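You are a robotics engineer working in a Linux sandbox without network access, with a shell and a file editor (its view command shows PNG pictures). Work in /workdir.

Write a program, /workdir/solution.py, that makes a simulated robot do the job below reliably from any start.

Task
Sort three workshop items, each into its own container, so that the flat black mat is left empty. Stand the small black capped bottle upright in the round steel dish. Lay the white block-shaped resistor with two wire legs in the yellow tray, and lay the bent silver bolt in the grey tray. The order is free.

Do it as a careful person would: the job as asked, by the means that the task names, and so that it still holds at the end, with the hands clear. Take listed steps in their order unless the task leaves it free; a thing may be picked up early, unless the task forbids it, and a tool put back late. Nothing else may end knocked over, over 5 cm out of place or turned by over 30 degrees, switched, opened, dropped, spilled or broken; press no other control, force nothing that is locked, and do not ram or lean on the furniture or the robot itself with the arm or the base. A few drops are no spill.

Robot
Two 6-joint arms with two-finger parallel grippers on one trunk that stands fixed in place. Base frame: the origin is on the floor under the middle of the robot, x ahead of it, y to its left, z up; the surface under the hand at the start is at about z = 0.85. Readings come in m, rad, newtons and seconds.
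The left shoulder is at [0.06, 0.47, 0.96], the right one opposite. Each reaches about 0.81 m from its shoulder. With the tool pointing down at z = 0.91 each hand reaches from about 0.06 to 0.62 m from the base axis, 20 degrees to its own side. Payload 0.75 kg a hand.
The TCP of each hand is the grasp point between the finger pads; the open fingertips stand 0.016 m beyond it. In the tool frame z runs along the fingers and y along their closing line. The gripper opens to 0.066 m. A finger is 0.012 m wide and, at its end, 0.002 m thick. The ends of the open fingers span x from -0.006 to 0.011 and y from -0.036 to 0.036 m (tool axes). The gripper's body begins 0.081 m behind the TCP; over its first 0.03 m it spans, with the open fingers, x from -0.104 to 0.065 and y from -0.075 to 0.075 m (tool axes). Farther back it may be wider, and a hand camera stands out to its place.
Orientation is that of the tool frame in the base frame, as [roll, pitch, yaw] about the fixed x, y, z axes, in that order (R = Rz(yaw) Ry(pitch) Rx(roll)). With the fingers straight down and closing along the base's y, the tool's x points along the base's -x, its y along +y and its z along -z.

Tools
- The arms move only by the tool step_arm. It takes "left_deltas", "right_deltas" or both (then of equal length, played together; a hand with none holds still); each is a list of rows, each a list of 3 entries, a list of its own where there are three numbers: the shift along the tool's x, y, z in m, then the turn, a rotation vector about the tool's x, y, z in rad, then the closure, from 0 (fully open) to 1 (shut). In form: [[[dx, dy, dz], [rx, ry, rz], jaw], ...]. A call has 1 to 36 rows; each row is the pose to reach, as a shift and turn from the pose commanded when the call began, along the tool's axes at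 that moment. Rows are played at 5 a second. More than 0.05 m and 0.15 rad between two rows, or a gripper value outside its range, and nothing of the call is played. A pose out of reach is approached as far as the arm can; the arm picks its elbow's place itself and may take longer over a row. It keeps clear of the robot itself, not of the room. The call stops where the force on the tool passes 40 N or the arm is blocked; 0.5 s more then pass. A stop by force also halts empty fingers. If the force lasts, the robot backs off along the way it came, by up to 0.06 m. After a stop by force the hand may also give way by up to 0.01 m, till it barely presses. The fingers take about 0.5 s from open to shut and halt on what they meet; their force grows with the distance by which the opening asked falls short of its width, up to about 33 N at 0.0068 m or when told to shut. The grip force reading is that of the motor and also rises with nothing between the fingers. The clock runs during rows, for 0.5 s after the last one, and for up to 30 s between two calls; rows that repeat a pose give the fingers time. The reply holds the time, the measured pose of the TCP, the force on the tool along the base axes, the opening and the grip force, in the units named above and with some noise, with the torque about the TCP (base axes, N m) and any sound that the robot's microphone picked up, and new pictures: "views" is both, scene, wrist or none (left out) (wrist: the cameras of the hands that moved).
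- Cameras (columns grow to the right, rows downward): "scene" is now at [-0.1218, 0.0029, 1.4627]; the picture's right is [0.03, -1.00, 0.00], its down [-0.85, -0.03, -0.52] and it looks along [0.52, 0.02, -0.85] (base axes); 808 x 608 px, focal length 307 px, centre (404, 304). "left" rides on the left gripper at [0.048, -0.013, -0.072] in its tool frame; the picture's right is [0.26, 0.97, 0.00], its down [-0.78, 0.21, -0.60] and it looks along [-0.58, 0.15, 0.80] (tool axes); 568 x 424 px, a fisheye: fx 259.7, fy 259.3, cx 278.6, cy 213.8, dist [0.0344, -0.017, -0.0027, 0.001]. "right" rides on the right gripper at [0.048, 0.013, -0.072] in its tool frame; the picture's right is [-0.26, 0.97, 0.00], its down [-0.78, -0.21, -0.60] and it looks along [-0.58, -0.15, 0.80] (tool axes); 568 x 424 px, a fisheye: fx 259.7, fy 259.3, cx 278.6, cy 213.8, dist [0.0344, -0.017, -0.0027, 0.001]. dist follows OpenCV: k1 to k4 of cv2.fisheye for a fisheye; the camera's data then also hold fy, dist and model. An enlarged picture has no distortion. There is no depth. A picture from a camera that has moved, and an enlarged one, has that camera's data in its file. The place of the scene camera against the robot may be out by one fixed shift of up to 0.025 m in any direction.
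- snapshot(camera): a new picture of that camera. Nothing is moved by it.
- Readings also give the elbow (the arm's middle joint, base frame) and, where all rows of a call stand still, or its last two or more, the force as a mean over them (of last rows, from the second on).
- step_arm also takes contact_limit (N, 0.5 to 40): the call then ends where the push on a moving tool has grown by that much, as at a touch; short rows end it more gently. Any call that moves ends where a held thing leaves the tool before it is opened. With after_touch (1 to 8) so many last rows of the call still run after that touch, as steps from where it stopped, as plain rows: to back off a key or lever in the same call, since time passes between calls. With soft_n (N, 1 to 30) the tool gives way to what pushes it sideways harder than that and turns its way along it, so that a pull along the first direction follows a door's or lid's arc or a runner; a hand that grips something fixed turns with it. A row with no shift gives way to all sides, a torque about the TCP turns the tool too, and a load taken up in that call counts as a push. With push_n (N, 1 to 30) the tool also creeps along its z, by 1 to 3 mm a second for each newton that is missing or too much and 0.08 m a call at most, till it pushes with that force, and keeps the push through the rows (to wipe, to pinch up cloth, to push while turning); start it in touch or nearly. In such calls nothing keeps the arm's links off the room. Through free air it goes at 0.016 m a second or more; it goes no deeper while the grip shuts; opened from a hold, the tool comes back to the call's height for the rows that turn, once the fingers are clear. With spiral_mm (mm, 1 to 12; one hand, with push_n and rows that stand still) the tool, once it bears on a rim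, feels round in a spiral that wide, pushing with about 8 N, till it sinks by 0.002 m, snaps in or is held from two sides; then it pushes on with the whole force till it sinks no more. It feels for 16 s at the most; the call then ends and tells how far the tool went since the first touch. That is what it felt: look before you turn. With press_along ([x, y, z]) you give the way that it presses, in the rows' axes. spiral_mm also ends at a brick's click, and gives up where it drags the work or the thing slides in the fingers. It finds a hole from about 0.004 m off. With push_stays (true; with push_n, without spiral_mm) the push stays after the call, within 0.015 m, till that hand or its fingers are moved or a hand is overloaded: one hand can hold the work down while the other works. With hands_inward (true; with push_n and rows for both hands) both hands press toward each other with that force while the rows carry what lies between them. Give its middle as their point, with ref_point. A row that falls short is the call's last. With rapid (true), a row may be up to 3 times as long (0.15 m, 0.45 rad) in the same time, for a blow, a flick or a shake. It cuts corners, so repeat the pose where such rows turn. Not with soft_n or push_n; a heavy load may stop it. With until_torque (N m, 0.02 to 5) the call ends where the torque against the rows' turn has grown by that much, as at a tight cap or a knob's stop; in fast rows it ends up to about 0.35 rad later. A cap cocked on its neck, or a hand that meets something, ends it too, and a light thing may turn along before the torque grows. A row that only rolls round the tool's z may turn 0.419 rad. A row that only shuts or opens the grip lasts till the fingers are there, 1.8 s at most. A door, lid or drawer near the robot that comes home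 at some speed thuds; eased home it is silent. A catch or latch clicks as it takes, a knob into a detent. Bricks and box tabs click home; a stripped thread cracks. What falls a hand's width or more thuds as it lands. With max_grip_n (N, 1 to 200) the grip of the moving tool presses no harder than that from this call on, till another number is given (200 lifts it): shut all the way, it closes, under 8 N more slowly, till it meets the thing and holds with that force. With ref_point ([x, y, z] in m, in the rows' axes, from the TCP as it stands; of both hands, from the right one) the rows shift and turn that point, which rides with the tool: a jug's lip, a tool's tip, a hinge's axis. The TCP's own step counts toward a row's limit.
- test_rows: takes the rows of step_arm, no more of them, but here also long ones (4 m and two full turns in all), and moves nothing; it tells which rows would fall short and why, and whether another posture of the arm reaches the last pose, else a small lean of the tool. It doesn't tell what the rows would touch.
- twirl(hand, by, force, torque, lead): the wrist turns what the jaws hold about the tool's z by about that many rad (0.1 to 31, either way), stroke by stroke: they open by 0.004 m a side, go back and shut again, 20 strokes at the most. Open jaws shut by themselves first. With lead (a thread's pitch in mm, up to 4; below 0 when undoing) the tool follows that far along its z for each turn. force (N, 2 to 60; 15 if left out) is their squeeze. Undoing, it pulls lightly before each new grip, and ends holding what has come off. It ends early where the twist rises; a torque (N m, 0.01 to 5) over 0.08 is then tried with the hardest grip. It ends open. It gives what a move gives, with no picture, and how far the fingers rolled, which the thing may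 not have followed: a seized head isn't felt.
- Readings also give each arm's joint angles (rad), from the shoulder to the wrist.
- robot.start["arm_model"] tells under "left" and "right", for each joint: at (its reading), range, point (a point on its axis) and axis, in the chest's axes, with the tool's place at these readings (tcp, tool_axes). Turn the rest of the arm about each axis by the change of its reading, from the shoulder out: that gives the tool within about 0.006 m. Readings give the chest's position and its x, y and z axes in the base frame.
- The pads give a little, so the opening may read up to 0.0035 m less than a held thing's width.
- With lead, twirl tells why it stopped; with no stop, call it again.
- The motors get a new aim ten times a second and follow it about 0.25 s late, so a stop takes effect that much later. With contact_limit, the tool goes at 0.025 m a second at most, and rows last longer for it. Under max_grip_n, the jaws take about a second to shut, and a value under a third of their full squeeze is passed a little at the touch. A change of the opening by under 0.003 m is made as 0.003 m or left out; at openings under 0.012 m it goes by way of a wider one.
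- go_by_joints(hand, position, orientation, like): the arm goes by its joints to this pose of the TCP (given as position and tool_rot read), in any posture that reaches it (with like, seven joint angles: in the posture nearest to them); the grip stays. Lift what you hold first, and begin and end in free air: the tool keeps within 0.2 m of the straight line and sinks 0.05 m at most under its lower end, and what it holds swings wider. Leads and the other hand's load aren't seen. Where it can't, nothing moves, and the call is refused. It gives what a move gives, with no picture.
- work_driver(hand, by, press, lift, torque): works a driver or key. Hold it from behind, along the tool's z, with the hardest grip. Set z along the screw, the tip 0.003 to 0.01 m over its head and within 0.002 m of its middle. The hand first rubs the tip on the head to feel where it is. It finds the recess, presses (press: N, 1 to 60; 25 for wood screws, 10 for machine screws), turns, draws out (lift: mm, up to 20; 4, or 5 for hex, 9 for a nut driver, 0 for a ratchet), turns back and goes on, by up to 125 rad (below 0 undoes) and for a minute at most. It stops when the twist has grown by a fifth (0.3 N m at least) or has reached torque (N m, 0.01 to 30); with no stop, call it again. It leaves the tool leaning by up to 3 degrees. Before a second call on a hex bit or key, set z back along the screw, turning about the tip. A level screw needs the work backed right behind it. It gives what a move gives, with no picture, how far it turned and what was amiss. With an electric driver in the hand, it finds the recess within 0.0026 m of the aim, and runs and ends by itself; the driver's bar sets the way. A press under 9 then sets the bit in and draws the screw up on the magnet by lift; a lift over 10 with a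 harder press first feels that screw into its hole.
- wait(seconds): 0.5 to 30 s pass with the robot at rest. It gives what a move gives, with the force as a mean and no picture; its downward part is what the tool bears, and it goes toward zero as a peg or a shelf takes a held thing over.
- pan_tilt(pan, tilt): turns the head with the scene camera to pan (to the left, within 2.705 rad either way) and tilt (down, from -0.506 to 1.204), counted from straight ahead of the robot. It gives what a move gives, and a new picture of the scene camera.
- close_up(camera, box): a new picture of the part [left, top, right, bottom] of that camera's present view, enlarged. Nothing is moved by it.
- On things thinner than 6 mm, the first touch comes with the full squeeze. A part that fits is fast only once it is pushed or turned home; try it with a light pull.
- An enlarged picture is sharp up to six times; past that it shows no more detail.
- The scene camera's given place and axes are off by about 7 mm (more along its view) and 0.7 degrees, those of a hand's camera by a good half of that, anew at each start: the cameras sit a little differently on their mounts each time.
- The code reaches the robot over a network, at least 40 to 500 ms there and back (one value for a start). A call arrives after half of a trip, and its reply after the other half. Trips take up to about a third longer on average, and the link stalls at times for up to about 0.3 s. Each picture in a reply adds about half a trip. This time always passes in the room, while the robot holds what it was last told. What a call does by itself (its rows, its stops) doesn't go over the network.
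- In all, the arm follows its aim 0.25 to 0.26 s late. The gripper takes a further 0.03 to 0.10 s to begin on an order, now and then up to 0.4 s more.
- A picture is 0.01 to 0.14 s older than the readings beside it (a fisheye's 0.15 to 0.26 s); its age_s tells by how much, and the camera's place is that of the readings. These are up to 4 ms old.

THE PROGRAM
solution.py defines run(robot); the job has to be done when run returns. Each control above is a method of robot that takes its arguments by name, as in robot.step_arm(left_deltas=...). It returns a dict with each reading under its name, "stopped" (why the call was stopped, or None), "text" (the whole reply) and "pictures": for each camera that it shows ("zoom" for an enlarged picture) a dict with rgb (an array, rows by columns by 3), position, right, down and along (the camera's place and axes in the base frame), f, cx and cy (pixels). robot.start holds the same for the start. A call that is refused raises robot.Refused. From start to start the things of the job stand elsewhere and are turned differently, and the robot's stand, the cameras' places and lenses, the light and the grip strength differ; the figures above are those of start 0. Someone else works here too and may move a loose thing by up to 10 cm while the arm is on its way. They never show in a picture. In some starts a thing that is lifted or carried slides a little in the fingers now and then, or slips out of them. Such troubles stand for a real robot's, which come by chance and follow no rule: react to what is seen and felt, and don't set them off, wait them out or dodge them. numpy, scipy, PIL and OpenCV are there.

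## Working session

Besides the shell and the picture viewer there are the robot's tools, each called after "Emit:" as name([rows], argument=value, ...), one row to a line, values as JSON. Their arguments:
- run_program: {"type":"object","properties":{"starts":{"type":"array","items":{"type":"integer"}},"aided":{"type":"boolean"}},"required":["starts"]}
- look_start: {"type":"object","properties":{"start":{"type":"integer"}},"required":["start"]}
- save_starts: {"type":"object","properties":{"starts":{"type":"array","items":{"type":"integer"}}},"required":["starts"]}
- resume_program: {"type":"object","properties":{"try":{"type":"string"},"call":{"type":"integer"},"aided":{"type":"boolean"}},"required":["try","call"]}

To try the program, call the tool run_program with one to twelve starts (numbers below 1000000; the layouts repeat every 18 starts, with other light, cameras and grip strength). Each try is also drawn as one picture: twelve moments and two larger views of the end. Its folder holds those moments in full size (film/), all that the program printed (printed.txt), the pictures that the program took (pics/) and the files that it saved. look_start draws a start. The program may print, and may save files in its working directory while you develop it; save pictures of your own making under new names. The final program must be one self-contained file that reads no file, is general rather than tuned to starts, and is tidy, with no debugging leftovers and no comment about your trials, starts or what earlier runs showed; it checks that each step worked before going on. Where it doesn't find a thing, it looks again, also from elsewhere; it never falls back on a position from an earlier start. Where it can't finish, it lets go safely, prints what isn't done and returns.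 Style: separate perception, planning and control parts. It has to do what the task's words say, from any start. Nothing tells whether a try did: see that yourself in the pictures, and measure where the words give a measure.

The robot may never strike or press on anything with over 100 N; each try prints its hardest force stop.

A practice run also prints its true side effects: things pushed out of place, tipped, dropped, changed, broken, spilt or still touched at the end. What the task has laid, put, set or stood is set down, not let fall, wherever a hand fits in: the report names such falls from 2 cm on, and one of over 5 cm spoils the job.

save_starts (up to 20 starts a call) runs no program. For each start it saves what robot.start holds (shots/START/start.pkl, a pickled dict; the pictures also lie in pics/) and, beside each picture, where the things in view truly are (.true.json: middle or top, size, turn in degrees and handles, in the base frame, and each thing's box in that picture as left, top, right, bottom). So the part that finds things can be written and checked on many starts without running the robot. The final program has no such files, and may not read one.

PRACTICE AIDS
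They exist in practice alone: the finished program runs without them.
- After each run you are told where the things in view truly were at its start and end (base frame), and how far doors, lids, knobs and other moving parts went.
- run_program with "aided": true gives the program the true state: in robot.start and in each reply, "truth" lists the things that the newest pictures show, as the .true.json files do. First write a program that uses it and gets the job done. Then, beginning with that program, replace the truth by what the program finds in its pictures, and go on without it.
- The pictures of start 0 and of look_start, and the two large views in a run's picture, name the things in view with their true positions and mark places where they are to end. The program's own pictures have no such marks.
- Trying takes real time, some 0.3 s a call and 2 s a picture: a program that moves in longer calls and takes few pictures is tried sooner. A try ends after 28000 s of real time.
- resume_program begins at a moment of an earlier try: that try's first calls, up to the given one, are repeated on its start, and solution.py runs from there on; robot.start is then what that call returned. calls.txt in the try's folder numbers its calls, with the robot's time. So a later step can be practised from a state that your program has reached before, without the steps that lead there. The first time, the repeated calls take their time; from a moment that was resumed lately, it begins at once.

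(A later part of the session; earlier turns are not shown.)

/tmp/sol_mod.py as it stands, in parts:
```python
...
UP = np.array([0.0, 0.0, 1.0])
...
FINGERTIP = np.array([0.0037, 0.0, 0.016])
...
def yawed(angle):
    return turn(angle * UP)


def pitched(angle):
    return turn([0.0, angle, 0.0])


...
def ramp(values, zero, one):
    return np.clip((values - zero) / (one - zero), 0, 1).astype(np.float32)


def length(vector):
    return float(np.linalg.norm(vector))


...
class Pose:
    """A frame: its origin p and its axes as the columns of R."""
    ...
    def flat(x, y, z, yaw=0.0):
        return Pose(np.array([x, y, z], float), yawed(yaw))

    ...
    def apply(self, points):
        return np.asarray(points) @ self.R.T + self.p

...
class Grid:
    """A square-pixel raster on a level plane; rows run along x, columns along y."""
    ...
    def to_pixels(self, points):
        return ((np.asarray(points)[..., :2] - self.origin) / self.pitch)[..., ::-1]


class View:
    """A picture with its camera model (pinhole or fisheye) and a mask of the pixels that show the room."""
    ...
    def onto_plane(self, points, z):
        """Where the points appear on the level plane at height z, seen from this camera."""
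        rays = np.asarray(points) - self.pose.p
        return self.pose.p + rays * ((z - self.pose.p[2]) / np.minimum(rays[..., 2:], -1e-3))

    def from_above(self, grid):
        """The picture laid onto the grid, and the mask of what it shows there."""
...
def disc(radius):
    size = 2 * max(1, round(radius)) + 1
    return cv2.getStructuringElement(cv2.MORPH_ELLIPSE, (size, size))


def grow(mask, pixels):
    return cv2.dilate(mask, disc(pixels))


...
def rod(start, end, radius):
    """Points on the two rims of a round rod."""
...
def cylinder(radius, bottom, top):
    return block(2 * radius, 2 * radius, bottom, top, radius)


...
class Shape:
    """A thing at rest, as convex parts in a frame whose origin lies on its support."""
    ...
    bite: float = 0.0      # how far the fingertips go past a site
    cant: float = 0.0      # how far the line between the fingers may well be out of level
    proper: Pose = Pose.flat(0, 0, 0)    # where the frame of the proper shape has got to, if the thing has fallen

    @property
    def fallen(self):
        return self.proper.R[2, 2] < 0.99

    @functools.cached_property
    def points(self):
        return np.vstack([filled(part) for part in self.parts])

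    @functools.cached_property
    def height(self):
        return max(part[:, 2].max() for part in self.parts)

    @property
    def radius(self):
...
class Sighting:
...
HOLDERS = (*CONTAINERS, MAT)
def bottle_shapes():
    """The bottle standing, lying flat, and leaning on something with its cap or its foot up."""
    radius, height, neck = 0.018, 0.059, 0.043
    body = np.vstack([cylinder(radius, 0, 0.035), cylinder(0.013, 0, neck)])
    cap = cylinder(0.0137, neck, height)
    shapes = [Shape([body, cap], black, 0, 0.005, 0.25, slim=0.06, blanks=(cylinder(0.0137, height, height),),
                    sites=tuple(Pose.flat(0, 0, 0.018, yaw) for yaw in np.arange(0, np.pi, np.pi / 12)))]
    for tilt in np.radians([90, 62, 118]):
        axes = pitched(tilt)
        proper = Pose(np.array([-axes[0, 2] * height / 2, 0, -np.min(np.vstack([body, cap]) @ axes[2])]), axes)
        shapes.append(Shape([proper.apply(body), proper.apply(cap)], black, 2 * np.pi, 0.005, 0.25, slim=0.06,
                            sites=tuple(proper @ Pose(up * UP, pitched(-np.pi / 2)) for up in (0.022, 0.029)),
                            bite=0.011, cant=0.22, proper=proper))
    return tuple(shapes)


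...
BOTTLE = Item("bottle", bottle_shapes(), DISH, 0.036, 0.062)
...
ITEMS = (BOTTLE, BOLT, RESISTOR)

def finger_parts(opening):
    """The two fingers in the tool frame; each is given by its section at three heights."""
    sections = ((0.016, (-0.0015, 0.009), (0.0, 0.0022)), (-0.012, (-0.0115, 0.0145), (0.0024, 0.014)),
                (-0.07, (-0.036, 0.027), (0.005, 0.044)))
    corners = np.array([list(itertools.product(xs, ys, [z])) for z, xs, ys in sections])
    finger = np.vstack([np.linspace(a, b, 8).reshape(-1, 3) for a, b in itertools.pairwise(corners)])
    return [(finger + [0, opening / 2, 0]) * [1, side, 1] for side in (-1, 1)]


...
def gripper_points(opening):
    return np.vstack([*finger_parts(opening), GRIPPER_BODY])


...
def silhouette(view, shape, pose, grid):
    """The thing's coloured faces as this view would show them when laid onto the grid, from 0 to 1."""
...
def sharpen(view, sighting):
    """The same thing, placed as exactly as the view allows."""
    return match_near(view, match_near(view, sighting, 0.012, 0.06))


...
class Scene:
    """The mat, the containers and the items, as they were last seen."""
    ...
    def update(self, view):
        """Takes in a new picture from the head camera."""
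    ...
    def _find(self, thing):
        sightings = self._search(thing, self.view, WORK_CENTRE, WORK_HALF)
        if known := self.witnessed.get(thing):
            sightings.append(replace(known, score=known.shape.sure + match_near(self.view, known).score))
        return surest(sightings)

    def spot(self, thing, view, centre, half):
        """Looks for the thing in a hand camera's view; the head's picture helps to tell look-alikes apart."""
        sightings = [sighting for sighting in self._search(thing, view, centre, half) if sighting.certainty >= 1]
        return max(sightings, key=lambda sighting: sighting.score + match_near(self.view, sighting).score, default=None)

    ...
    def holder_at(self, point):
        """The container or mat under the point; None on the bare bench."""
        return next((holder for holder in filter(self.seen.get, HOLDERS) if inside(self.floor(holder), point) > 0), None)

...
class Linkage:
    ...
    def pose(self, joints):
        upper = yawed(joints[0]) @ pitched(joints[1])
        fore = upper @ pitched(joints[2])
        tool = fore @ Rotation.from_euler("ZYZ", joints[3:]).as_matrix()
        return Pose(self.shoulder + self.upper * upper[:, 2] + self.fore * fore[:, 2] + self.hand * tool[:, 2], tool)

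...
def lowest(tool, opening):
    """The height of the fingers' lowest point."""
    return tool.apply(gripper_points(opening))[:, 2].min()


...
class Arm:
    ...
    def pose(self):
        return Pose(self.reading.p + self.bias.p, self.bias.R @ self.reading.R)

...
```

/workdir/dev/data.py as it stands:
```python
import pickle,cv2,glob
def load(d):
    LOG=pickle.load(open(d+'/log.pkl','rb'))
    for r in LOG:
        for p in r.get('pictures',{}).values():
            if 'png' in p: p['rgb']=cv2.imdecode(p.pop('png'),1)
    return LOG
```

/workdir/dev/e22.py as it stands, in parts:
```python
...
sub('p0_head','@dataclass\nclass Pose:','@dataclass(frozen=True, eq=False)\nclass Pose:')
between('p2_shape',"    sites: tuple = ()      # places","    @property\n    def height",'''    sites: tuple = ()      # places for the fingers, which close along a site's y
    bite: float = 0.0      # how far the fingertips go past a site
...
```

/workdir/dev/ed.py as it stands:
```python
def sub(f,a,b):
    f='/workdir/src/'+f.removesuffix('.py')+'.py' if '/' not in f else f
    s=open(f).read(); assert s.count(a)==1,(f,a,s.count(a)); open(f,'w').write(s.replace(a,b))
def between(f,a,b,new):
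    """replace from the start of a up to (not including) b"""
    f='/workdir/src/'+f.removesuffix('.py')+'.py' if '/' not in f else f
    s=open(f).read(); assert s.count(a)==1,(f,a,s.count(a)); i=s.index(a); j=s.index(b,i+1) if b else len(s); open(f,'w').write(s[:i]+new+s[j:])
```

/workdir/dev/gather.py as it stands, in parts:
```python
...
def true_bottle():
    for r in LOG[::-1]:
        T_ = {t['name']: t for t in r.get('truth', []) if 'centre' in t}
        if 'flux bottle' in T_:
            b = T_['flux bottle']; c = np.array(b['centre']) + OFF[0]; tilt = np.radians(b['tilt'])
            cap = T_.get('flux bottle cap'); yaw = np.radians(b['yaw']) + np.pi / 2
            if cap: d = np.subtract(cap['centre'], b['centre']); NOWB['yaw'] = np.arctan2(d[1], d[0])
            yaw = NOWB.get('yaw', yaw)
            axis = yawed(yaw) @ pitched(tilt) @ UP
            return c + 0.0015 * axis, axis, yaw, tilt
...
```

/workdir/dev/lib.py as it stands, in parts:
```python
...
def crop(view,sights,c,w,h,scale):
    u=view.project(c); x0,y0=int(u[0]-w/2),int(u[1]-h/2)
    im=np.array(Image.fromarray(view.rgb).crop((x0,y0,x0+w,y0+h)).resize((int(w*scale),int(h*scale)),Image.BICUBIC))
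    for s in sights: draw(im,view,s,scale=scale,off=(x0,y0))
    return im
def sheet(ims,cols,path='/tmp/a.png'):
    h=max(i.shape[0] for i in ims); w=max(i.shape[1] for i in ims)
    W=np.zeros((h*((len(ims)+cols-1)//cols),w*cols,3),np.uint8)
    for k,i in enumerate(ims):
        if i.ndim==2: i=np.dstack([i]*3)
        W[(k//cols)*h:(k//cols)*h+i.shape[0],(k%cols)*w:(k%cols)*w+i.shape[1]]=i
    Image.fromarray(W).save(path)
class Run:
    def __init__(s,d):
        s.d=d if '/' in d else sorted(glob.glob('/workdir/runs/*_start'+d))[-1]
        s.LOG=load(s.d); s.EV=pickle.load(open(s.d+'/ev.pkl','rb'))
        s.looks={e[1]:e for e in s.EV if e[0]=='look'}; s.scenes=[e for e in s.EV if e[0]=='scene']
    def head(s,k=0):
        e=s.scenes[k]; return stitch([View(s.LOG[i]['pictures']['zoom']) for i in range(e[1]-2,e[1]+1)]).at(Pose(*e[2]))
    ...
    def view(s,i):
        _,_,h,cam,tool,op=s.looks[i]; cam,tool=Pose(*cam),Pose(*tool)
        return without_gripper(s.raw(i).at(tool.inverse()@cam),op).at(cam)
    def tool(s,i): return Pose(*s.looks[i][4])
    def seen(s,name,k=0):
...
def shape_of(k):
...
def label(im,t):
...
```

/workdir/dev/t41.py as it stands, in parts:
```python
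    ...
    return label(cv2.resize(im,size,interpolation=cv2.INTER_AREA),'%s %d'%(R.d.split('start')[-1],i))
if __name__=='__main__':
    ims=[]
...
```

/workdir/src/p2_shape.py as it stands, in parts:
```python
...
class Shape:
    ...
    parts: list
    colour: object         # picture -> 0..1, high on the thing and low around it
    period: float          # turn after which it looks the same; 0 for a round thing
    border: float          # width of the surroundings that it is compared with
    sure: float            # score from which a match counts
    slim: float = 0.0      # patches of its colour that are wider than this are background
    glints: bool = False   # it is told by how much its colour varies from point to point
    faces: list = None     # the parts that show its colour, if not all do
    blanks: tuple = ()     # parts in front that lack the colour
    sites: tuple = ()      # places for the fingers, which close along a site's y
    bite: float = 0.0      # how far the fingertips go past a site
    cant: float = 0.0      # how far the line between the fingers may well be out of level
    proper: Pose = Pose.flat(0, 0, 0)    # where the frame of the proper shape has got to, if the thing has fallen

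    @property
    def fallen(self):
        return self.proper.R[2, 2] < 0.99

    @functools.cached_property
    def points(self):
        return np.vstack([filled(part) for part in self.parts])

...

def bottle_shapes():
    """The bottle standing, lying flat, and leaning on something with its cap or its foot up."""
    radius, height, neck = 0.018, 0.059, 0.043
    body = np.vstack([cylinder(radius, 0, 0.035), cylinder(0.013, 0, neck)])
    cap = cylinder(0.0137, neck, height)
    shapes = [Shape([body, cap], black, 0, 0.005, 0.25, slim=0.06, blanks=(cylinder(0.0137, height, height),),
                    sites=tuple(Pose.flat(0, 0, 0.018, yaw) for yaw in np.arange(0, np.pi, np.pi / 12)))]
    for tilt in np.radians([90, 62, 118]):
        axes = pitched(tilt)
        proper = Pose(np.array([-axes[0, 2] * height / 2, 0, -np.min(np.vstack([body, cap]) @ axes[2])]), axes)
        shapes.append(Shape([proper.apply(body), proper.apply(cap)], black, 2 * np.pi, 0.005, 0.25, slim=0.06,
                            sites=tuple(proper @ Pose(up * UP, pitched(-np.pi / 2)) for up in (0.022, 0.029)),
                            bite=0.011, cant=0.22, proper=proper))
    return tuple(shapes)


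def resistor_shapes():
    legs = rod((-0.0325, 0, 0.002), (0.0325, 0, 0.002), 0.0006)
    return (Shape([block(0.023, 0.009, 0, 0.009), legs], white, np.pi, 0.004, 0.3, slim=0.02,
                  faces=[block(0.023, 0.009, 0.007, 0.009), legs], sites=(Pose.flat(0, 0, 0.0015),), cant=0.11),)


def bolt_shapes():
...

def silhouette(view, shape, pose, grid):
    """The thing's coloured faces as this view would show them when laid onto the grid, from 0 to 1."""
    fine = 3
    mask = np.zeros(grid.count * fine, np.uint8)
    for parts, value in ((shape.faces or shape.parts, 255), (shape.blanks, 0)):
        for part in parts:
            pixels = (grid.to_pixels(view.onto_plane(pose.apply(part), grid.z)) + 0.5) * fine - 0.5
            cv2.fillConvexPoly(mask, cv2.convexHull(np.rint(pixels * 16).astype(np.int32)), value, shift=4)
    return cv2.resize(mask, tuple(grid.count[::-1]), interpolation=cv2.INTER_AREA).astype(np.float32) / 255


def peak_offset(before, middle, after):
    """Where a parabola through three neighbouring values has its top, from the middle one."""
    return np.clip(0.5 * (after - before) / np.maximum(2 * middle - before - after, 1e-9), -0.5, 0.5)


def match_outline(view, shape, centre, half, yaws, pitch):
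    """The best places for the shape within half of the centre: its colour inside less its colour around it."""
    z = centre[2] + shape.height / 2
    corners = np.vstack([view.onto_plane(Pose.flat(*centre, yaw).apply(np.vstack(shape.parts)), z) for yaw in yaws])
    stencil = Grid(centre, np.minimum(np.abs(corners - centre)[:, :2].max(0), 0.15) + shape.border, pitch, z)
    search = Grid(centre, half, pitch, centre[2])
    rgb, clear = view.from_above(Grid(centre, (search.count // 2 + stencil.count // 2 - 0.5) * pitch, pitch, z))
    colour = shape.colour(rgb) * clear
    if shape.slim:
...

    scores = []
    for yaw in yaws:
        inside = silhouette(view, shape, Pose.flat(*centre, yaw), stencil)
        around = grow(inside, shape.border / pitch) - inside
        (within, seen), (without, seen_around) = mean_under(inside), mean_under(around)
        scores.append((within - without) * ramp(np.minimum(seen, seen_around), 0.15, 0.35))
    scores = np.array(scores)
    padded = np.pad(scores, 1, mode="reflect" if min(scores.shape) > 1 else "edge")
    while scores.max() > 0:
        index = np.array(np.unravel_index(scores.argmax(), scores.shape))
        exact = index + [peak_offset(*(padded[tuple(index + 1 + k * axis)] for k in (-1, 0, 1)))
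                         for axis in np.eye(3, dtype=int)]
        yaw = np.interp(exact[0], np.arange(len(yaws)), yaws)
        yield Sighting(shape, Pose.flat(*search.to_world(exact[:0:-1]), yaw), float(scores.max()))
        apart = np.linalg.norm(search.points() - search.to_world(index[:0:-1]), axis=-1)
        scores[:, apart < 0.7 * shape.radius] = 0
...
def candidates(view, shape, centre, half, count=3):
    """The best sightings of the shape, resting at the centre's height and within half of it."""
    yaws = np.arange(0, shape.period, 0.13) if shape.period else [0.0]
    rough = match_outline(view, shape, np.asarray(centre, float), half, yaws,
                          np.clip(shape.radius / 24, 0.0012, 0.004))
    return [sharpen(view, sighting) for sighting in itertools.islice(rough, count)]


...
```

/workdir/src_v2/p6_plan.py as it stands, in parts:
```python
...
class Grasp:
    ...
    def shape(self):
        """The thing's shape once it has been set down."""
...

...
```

View /tmp/a.png

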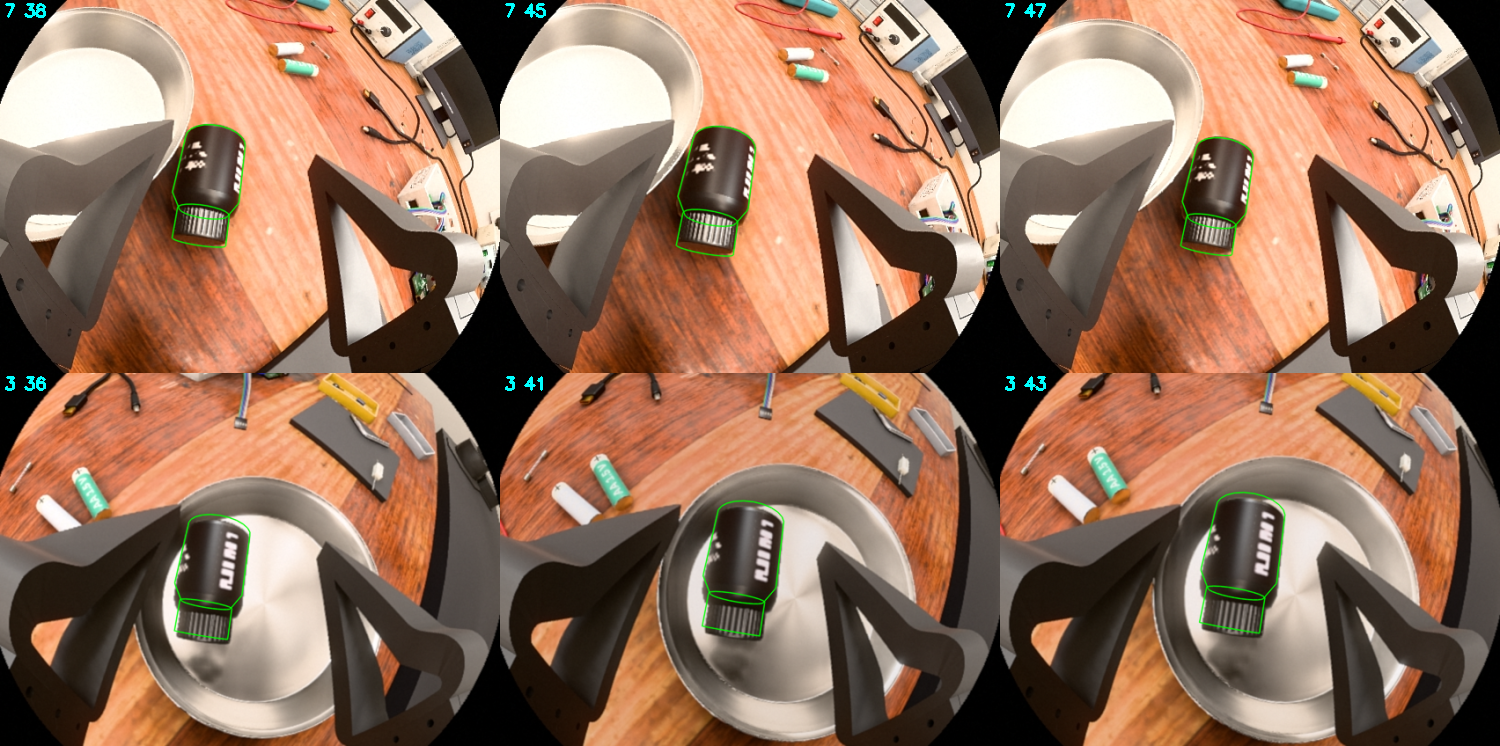

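```bash
cd /workdir/dev; cat > e23.py <<'EOF'
from ed import *
sub('p6_plan',"return tool.apply(gripper_points(opening))[:, 2].min()","return tool.apply(np.vstack(finger_parts(opening)))[:, 2].min()")
sub('p2_shape',"def finger_parts(opening):","@functools.cache\ndef finger_parts(opening):")
EOF
python e23.py; cat > mk_fallen.py <<'EOF'
from lib import *
import sys,os
# data set of bottle views with the true pose
out=pickle.load(open('fallen.pkl','rb')) if os.path.exists('fallen.pkl') else []
done={o['run'] for o in out}
def both(r):
    T={t['name']:t for t in r.get('truth',[]) if 'centre' in t}; return T.get('flux bottle'),T.get('flux bottle cap')
for d in sum((sorted(glob.glob('/workdir/runs/'+p+'*')) for p in sys.argv[1:]),[]):
    name=d.split('/')[-1]
    if name in done: continue
    R=Run(d); B=[both(r) for r in R.LOG]
    b0=next(b for b,c in B if b); off=(R.seen('bottle').pose.p-b0['centre'])*[1,1,0]
    def truth_at(i):
        js=[j for j in range(i,i-3,-1) if B[j][0]]
        if not js: return
        b=B[js[0]][0]
        for j in sorted(range(len(B)),key=lambda j:abs(j-i))[:40]:
            q,c=B[j]
            if q and c and length(np.subtract(q['centre'],b['centre']))<0.0025 and abs(q['yaw']-b['yaw'])<12:
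                dd=np.subtract(c['centre'],q['centre']); ax=yawed(np.arctan2(dd[1],dd[0]))@pitched(np.radians(b['tilt']))@UP
                return np.array(b['centre'])+off+0.0015*ax,ax
    last=[]; k=0
    for e in R.EV:
        if e[0]=='scene':
            k=[s[1] for s in R.scenes].index(e[1]); t=truth_at(e[1])
            if t and k and t[0][2]>0.86 and not any(length(t[0]-l)<0.008 for l in last) and len(last)<8:
                last.append(t[0]); n=0
                out.append(dict(run=name,kind='head',k=k,i=e[1],c=t[0],ax=t[1]))
            else: n=9
        if e[0]=='look' and k and n<3 and e[5]>0.045 and (t:=truth_at(e[1])):
            v=R.view(e[1]); tip=R.tool(e[1]).apply(FINGERTIP)
            if length((tip-t[0])[:2])<0.03 and tip[2]>t[0][2]+0.012 and e[1]-1 not in R.looks:
                n+=1; out.append(dict(run=name,kind='hand',k=k,i=e[1],c=t[0],ax=t[1]))
    for o in out:
        if o['run']==name:
            v=R.head(o['k']) if o['kind']=='head' else R.view(o['i'])
            enc=lambda v:(cv2.imencode('.png',v.rgb)[1],cv2.imencode('.png',v.clear)[1],v.pose.p,v.pose.R,v.focal,v.centre,v.fisheye)
            o.update(view=enc(v),first=enc(R.head(0)) if o['kind']=='head' else None,seen=R.scenes[o['k']][3])
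pickle.dump(out,open('fallen.pkl','wb'))
print(len(out),sum(o['kind']=='head' for o in out),sum(o['ax'][2]<0.9 for o in out))
EOF
python mk_fallen.py 013 010 011_start58 012_start78; ls -la fallen.pkl
```

```text
159 49 128
-rw-r--r-- 1 agent agent 211936872 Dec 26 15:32 fallen.pkl
```

```bash
cd /workdir/dev; cat > t42.py <<'EOF'
from lib import *
import sys, sol_mod
from multiprocessing import Pool
D=pickle.load(open('fallen.pkl','rb'))
def dec(e):
    v=View.__new__(View); v.rgb=cv2.imdecode(e[0],1); v.clear=cv2.imdecode(e[1],0); v.pose=Pose(e[2],e[3]); v.focal,v.centre,v.fisheye=e[4:]; return v
def setup(n):
    o=D[n]; h=next(q for q in D[n::-1] if q['kind']=='head'); S=Scene.__new__(Scene); S.view=dec(h['view']); S.first=dec(h['first']); S.witnessed={}; S.doubts=[]
    S.seen={t:(q:=o['seen'][t.name]) and Sighting(shape_of(q[0]),Pose(*q[1]),q[2]) if t is not BOTTLE else None for t in (*HOLDERS,*ITEMS)}
    return o,S,dec(o['view'])
def err(o,s):
    if not s: return 99,99,999
    P=s.pose@s.shape.proper; d=P.apply([0,0,0.0295])-o['c']
    return length(d[:2])*1e3,d[2]*1e3,np.degrees(np.arccos(np.clip(P.R[:,2]@o['ax'],-1,1)))
def one(n):
    o,S,v=setup(n); t0=time.time()
    s=S._find(BOTTLE) if o['kind']=='head' else S.spot(BOTTLE,v,np.r_[o['c'][:2]+0.005,0.85],0.045)
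    h=S.holder_at(o['c'])
    return n,err(o,s),s and (BOTTLE.shapes.index(s.shape),s.pose.p,s.pose.R,s.score),h.name.split()[-1] if h else 'bench',time.time()-t0
def show(res,path='/tmp/a.png',cols=6):
    ims=[]
    for n,e,s,h,t in res:
        o,S,v=setup(n); sg=s and Sighting(BOTTLE.shapes[s[0]],Pose(s[1],s[2]),s[3])
        w=170 if o['kind']=='head' else 240
        ims.append(label(crop(v,[sg] if s else [],o['c'],w,w,250/w),'%d %s'%(n,s and '%d %.2f'%(s[0],s[3]))))
    sheet(ims,cols,path)
if __name__=='__main__':
    cv2.setNumThreads(1)
    idx=[n for n,o in enumerate(D) if len(sys.argv)<2 or o['kind'] in sys.argv[1]]
    res=Pool(2).map(one,idx,2); pickle.dump(res,open('/tmp/res.pkl','wb'))
    for kind in ('head','hand'):
        for fallen in (0,1):
            r=[x for x in res if D[x[0]]['kind']==kind and (D[x[0]]['ax'][2]<0.9)==fallen]
            if not r: continue
            good=[x for x in r if x[1][0]<6 and x[1][2]<20]
            print(kind,'fallen' if fallen else 'standing',len(good),'/',len(r),'med err %.1f mm %.1f deg'%tuple(np.median([(x[1][0],x[1][2]) for x in good or r],0)),'scores',np.percentile([x[2][3] for x in good] or [0],[0,25,50,100]),'t %.1f'%np.mean([x[4] for x in r]))
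            print('   ',' '.join('%d:%s/%.0f/%.0f/s%s'%(x[0],x[3][0],x[1][0],x[1][2],x[2] and x[2][0]) for x in r if x[0] not in [g[0] for g in good])[:900])
EOF
time python t42.py
```

```text
Still running in the background as job /tmp/bash_jobs.1000/2f7db5bc5813 (pid 5183).
```

```bash
cat /tmp/bash_jobs.1000/2f7db5bc5813/std*; nproc; uptime
```

```text
real	14m28.539s
user	28m9.586s
sys	0m12.361s
head standing 13 / 13 med err 0.9 mm 0.0 deg scores [0.5  0.66 0.7  0.81] t 16.0
    
head fallen 6 / 36 med err 3.6 mm 2.2 deg scores [0.35 0.49 0.55 0.62] t 18.0
    7:b/99/999/sNone 8:d/11/29/s1 15:b/11/34/s2 18:b/11/34/s2 22:b/10/39/s2 26:b/374/73/s2 30:b/15/90/s0 34:b/17/146/s2 37:d/25/54/s3 41:d/18/151/s2 53:d/16/28/s3 61:d/15/28/s3 69:d/24/49/s3 73:d/8/33/s1 77:d/30/39/s2 80:d/12/90/s1 92:d/13/35/s2 96:d/26/47/s3 100:m/18/167/s1 104:b/15/2/s1 108:b/16/6/s1 116:b/25/135/s2 119:d/11/169/s1 123:b/28/152/s3 127:b/14/177/s1 130:d/13/141/s3 133:d/9/112/s3 137:d/10/9/s1 153:d/24/43/s3 158:b/26/55/s3
hand standing 9 / 18 med err 2.5 mm 0.0 deg scores [0.25 0.27 0.51 0.59] t 6.0
    5:d/99/999/sNone 13:d/99/999/sNone 90:d/99/999/sNone 91:d/6/0/s0 113:d/99/999/sNone 114:d/99/999/sNone 115:d/99/999/sNone 122:d/99/999/sNone 145:d/99/999/sNone
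hand fallen 36 / 92 med err 2.7 mm 0.8 deg scores [0.25 0.32 0.42 0.7 ] t 8.2
    31:b/5/31/s3 33:b/13/32/s3 39:d/4/90/s0 40:d/4/90/s0 42:d/99/999/sNone 43:d/99/999/sNone 44:d/99/999/sNone 46:d/9/31/s2 47:d/10/32/s2 48:d/10/33/s2 50:d/99/999/sNone 51:d/99/999/sNone 54:d/16/30/s3 55:d/16/30/s3 56:d/15/30/s3 58:d/15/30/s3 59:d/14/30/s3 60:d/14/29/s3 62:d/12/29/s3 63:d/14/31/s3 64:d/10/152/s3 66:d/8/33/s2 67:d/11/151/s3 68:d/8/146/s2 70:d/2/90/s0 71:d/99/999/sNone 72:d/99/999/sNone 74:d/10/174/s3 75:d/13/174/s3 76:d/99/999/sNone 81:d/21/180/s0 82:d/18/180/s0 83:d/20/180/s0 93:d/99/999/sNone 94:d/20/138/s3 95:d/19/139/s3 97:d/3/90/s0 98:d/3/90/s0 99:d/19/177/s1 101:m/13/152/s2 102:m/15/152/s2 103:m/16/152/s2 109:b/4/175/s1 110:b/4/174/s1 111:b/36/7/s1 120:d/29/5/s1 121:d/28/8/s1 124:b/14/162/s1 125:b/7/90/s0 126:b/10/152/s2 134:d/99/999/sNone 135:d/99/999/sNone 136:d/34/123/s0 154:d/99/999/sNone 155:d/99/999/sNone 156:d/99/999/sNone
2
 15:46:56 up  3:03,  0 users,  load average: 1.78, 1.96, 2.48
```

```bash
cd /workdir/dev; cat > t43.py <<'EOF'
from t42 import *
def contours(shade,sigma,soft):
    s=cv2.GaussianBlur(shade,(0,0),sigma); gy,gx=np.gradient(s)
    return np.dstack([gx*gx-gy*gy,2*gx*gy])/(gx*gx+gy*gy+soft**2)[...,None]
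ims=[]
for n in (8,15,34,53,100,130,39,42,74,101,109,134):
    o,S,v=setup(n); pitch=0.0006; g=Grid(o['c'],0.05,pitch,o['c'][2]); rgb,clear=v.from_above(g)
    sh=np.log(rgb.max(-1)+20); E=contours(sh,1.0,0.06)
    m=np.linalg.norm(E,axis=-1); ang=(np.arctan2(E[...,1],E[...,0])/2/np.pi%1*180)
    hsv=np.dstack([ang,np.full_like(m,200),m*255]).astype(np.uint8)
    f=lambda im:cv2.resize(np.ascontiguousarray(im[::-1,::-1]),(250,250),interpolation=cv2.INTER_CUBIC)
    ims+=[label(f(rgb.astype(np.uint8)),n),f(cv2.cvtColor(hsv,cv2.COLOR_HSV2RGB))]
sheet(ims,6)
EOF
python t43.py
```

```text
(no output)
```

View /tmp/a.png

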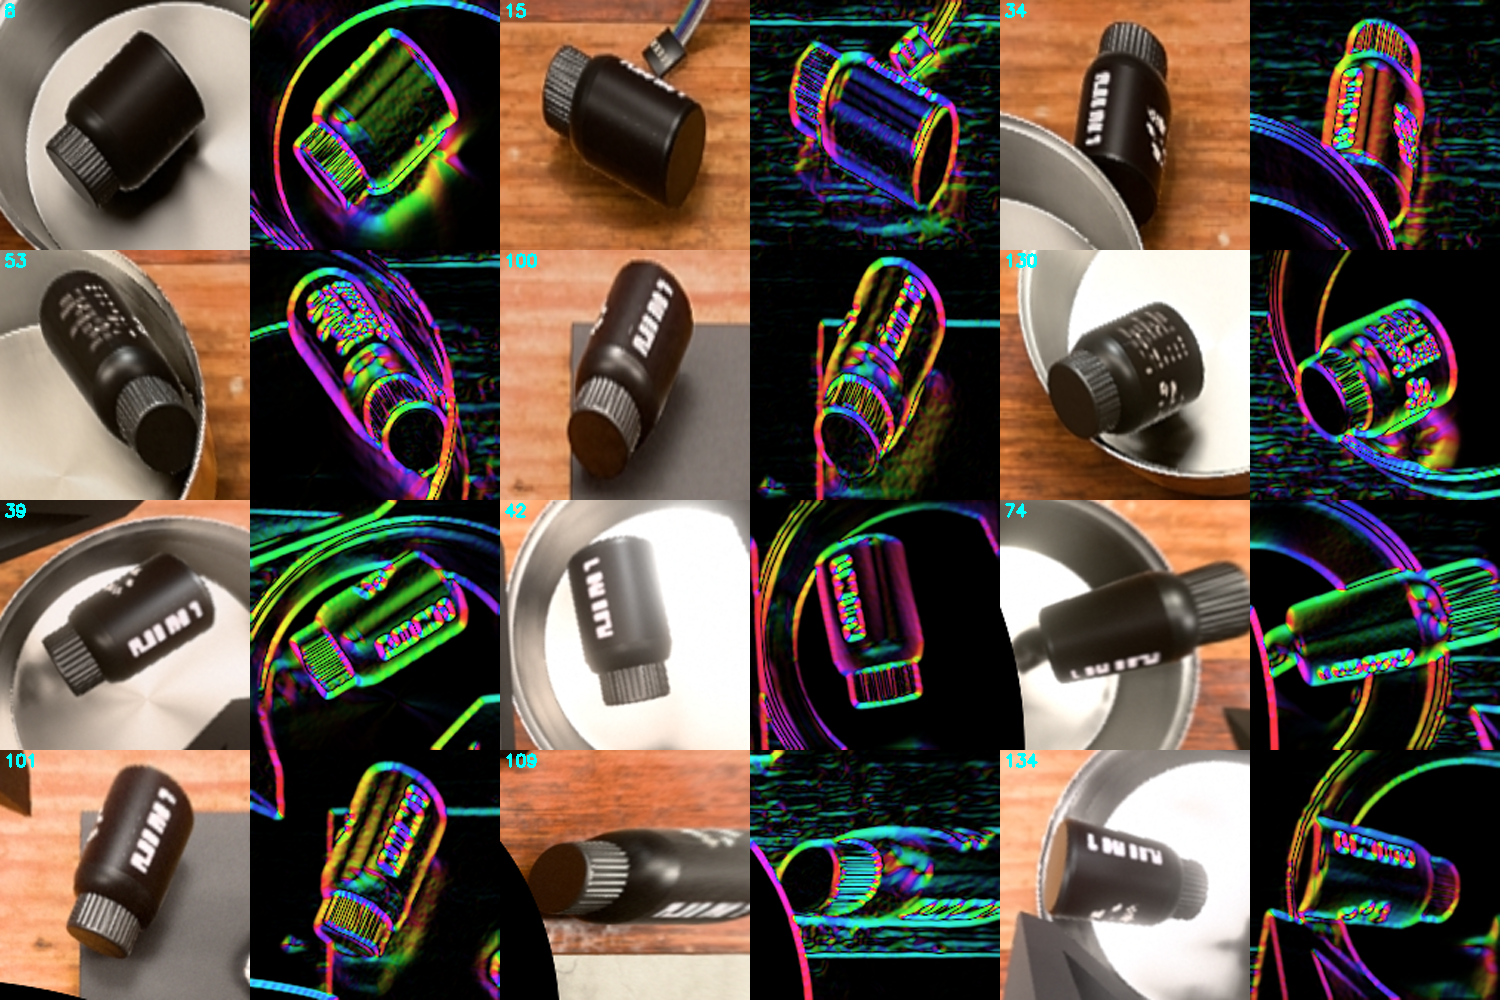

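```bash
cd /workdir/dev; cat > e24.py <<'EOF'
from ed import *
sub('p1_cam','''    def points(self):
        rows, columns''','''    def finer(self, times):
        """The same area with each cell split so many times both ways."""
        other = copy.copy(self)
        other.count, other.pitch = self.count * times, self.pitch / times
        other.origin = self.origin - (self.pitch - other.pitch) / 2
        return other

    def shrink(self, image):
        """An image of a finer grid, averaged over this one's cells."""
        return cv2.resize(image, tuple(self.count[::-1]), interpolation=cv2.INTER_AREA)

    def points(self):
        rows, columns''')
sub('p2_shape','''    blanks: tuple = ()     # parts in front that lack the colour
''','''    blanks: tuple = ()     # parts in front that lack the colour
    details: tuple = ()    # parts whose edges are matched as well
''')
between('p2_shape',"def bottle_shapes():","def resistor_shapes",'''def bottle_shapes():
    """The bottle standing, lying flat, leaning on something with its cap or its foot up, and upside down."""
    radius, height, neck, cap_radius = 0.018, 0.059, 0.044, 0.0137
    body = np.vstack([cylinder(radius, 0, 0.037), cylinder(0.013, 0, neck)])
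    cap = cylinder(cap_radius, neck, height)
    ends = [cylinder(radius - 0.001, 0, 0), cylinder(cap_radius, height, height)]
    ribs = [rod(rim, rim + (height - neck) * UP, 0.0006) for rim in cap[:24:2] * [0.96, 0.96, 1]]
    shapes = []
    for tilt in np.radians([0, 90, 62, 76, 104, 118, 180]):
        axes, on_end = pitched(tilt), np.sin(tilt) < 0.1
        proper = Pose(np.array([-axes[0, 2] * height / 2, 0, -np.min(np.vstack([body, cap]) @ axes[2])]), axes)
        if on_end:
            sites = [Pose.flat(0, 0, 0.018 + 0.01 * (tilt > 0), yaw) for yaw in np.arange(12) * np.pi / 12]
        else:
            sites = [proper @ Pose(up * UP, pitched(-np.pi / 2)) for up in (0.022, 0.029)]
        shapes.append(Shape([proper.apply(body), proper.apply(cap)], black, 0 if on_end else 2 * np.pi, 0.005, 0.3,
                            slim=0.06, details=tuple(map(proper.apply, (body, cap, *ends, *ribs))), sites=tuple(sites),
                            bite=0 if on_end else 0.011, cant=0 if on_end else 0.22, proper=proper))
    return tuple(shapes)


''')
between('p2_shape',"def silhouette(","def peak_offset",'''def painted(view, layers, grid):
    """Convex parts, each in its shade and over the ones before, as the view would show them laid onto the grid."""
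    image = np.zeros(grid.count, np.uint8)
    for part, shade in layers:
        pixels = grid.to_pixels(view.onto_plane(part, grid.z))
        cv2.fillConvexPoly(image, cv2.convexHull(np.rint(pixels * 16).astype(np.int32)), shade, shift=4)
    return image.astype(np.float32)


def edge_field(image, faint):
    """The direction of the edge at each point, as a vector at twice its angle; short for faint edges."""
    down, right = np.gradient(cv2.GaussianBlur(image, (0, 0), 1))
    return np.dstack([right ** 2 - down ** 2, 2 * right * down]) / (right ** 2 + down ** 2 + faint ** 2)[..., None]


def correlate(image, stencil):
    return cv2.matchTemplate(image, stencil, cv2.TM_CCORR)


def colour_scores(view, shape, poses, field, stencil):
    """For each pose, shifted all over the field: the shape's colour inside its outline less that around it."""
    rgb, clear = view.from_above(field)
    colour = shape.colour(rgb) * clear
    if shape.slim:
        patch = disc(shape.slim / 2 / field.pitch)
        colour = np.maximum(colour - cv2.dilate(cv2.erode(colour + 1 - clear, patch) * clear, patch), 0)
    if shape.glints:
        clear = cv2.erode(clear, disc(0.0022 / field.pitch))
        smooth = cv2.GaussianBlur(colour, (0, 0), 0.0004 / field.pitch)
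        colour = ramp(cv2.morphologyEx(smooth, cv2.MORPH_GRADIENT, disc(0.0017 / field.pitch)), 0.09, 0.27) * clear

    def mean_under(mask):
        seen = correlate(clear, mask) / mask.sum()
        return correlate(colour, mask) / mask.sum() / np.maximum(seen, 0.3), seen

    scores = []
    for pose in poses:
        layers = [(pose.apply(part), 1) for part in shape.faces or shape.parts]
        inside = stencil.shrink(painted(view, layers, stencil.finer(3)))
        around = grow(inside, shape.border / field.pitch) - inside
        (within, seen), (without, seen_around) = mean_under(inside), mean_under(around)
        scores.append((within - without) * ramp(np.minimum(seen, seen_around), 0.15, 0.35))
    return np.array(scores)


def edge_scores(view, shape, poses, field, stencil):
    """For each pose, shifted all over the field: how well the edges in view run along those of the details."""
    times = round(field.pitch / 0.0006)
    rgb, clear = view.from_above(field.finer(times))
    edges = field.shrink(edge_field(np.log(rgb.max(-1) + 20), 0.06) * clear[..., None])
    clear, scores = field.shrink(clear), []
    for pose in poses:
        layers = [(pose.apply(part), 1 + min(index, 4)) for index, part in enumerate(shape.details)]
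        layers.sort(key=lambda layer: -length(layer[0].mean(0) - view.pose.p))
        wanted = stencil.shrink(edge_field(painted(view, layers, stencil.finer(times)), 0.2))
        weight = np.sum(wanted ** 2, -1)
        scores.append(correlate(edges, wanted) / np.maximum(correlate(clear, weight), 0.7 * weight.sum()))
    return np.array(scores)


''')
between('p2_shape',"def match_outline(","    padded = np.pad(scores",'''EDGE_SHARE = 0.75


def match_outline(view, shape, centre, half, yaws, pitch):
    """The best places for the shape within half of the centre, one after the other."""
    z, poses = centre[2] + shape.height / 2, [Pose.flat(*centre, yaw) for yaw in yaws]
    corners = np.vstack([view.onto_plane(pose.apply(np.vstack(shape.parts)), z) for pose in poses])
    stencil = Grid(centre, np.minimum(np.abs(corners - centre)[:, :2].max(0), 0.15) + shape.border, pitch, z)
    search = Grid(centre, half, pitch, centre[2])
    field = Grid(centre, (search.count // 2 + stencil.count // 2 - 0.5) * pitch, pitch, z)
    scores = colour_scores(view, shape, poses, field, stencil)
    if shape.details:
        scores += EDGE_SHARE * (edge_scores(view, shape, poses, field, stencil) - scores)
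''')
sub('p2_shape',"    blanks: tuple = ()     # parts in front that lack the colour\n","")
sub('p2_shape',"    return [sharpen(view, sighting) for sighting in itertools.islice(rough, count)]",
"    return [sharpen(view, sighting) for sighting in itertools.islice(rough, count) if sighting.certainty > 0.6]")
EOF
python e24.py; cat > t44.py <<'EOF'
from t42 import *
# score of the true pose against the shape's dimensions: where do the edges lie?
ims=[]
for n in (8,15,100,39,42,74):
    o,S,v=setup(n); pitch=0.0003; g=Grid(o['c'],0.05,pitch,o['c'][2]); rgb,clear=v.from_above(g)
    tilt=np.arccos(o['ax'][2]); sh=min(BOTTLE.shapes,key=lambda s:abs(np.arccos(s.proper.R[2,2])-tilt))
    s=Sighting(sh,Pose.flat(*(o['c']-UP*sh.proper.apply([0,0,0.0295])[2]),np.arctan2(o['ax'][1],o['ax'][0])),0)
    t0=time.time(); s=sharpen(v,s); print(n,s.score,err(o,s),time.time()-t0)
    layers=[(s.pose.apply(p),1+min(i,4)) for i,p in enumerate(sh.details)]; layers.sort(key=lambda l:-length(l[0].mean(0)-v.pose.p))
    P=painted(v,layers,g); im=rgb.astype(np.uint8); e=cv2.morphologyEx(P,cv2.MORPH_GRADIENT,np.ones((2,2)))>0; im[e]=(im[e]*0.4+np.array([0,255,0])*0.6)
    ims.append(cv2.resize(np.ascontiguousarray(im[::-1,::-1]),(420,420),interpolation=cv2.INTER_CUBIC))
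sheet(ims,3)
EOF
python t44.py
```

```text
8 0.47306329011917114 (1.211412814206929, np.float64(-1.1102230246251565e-13), np.float64(0.05109830151182829)) 0.28926968574523926
15 0.4395587146282196 (1.675300034183229, np.float64(-1.1102230246251565e-13), np.float64(0.18763813725400363)) 0.2557682991027832
100 0.37885865569114685 (2.5817775034627655, np.float64(-1.1102230246251565e-13), np.float64(0.24924128357300054)) 0.2545773983001709
39 0.44771233201026917 (2.7470411752558217, np.float64(-1.1102230246251565e-13), np.float64(2.7631972542036207)) 0.2506716251373291
42 0.2590430974960327 (1.2199967046783382, np.float64(-1.1102230246251565e-13), np.float64(0.6307160774879808)) 0.21550846099853516
74 0.40348824858665466 (1.1944296445400058, np.float64(0.0), np.float64(1.5788842536112586)) 0.26883530616760254
```

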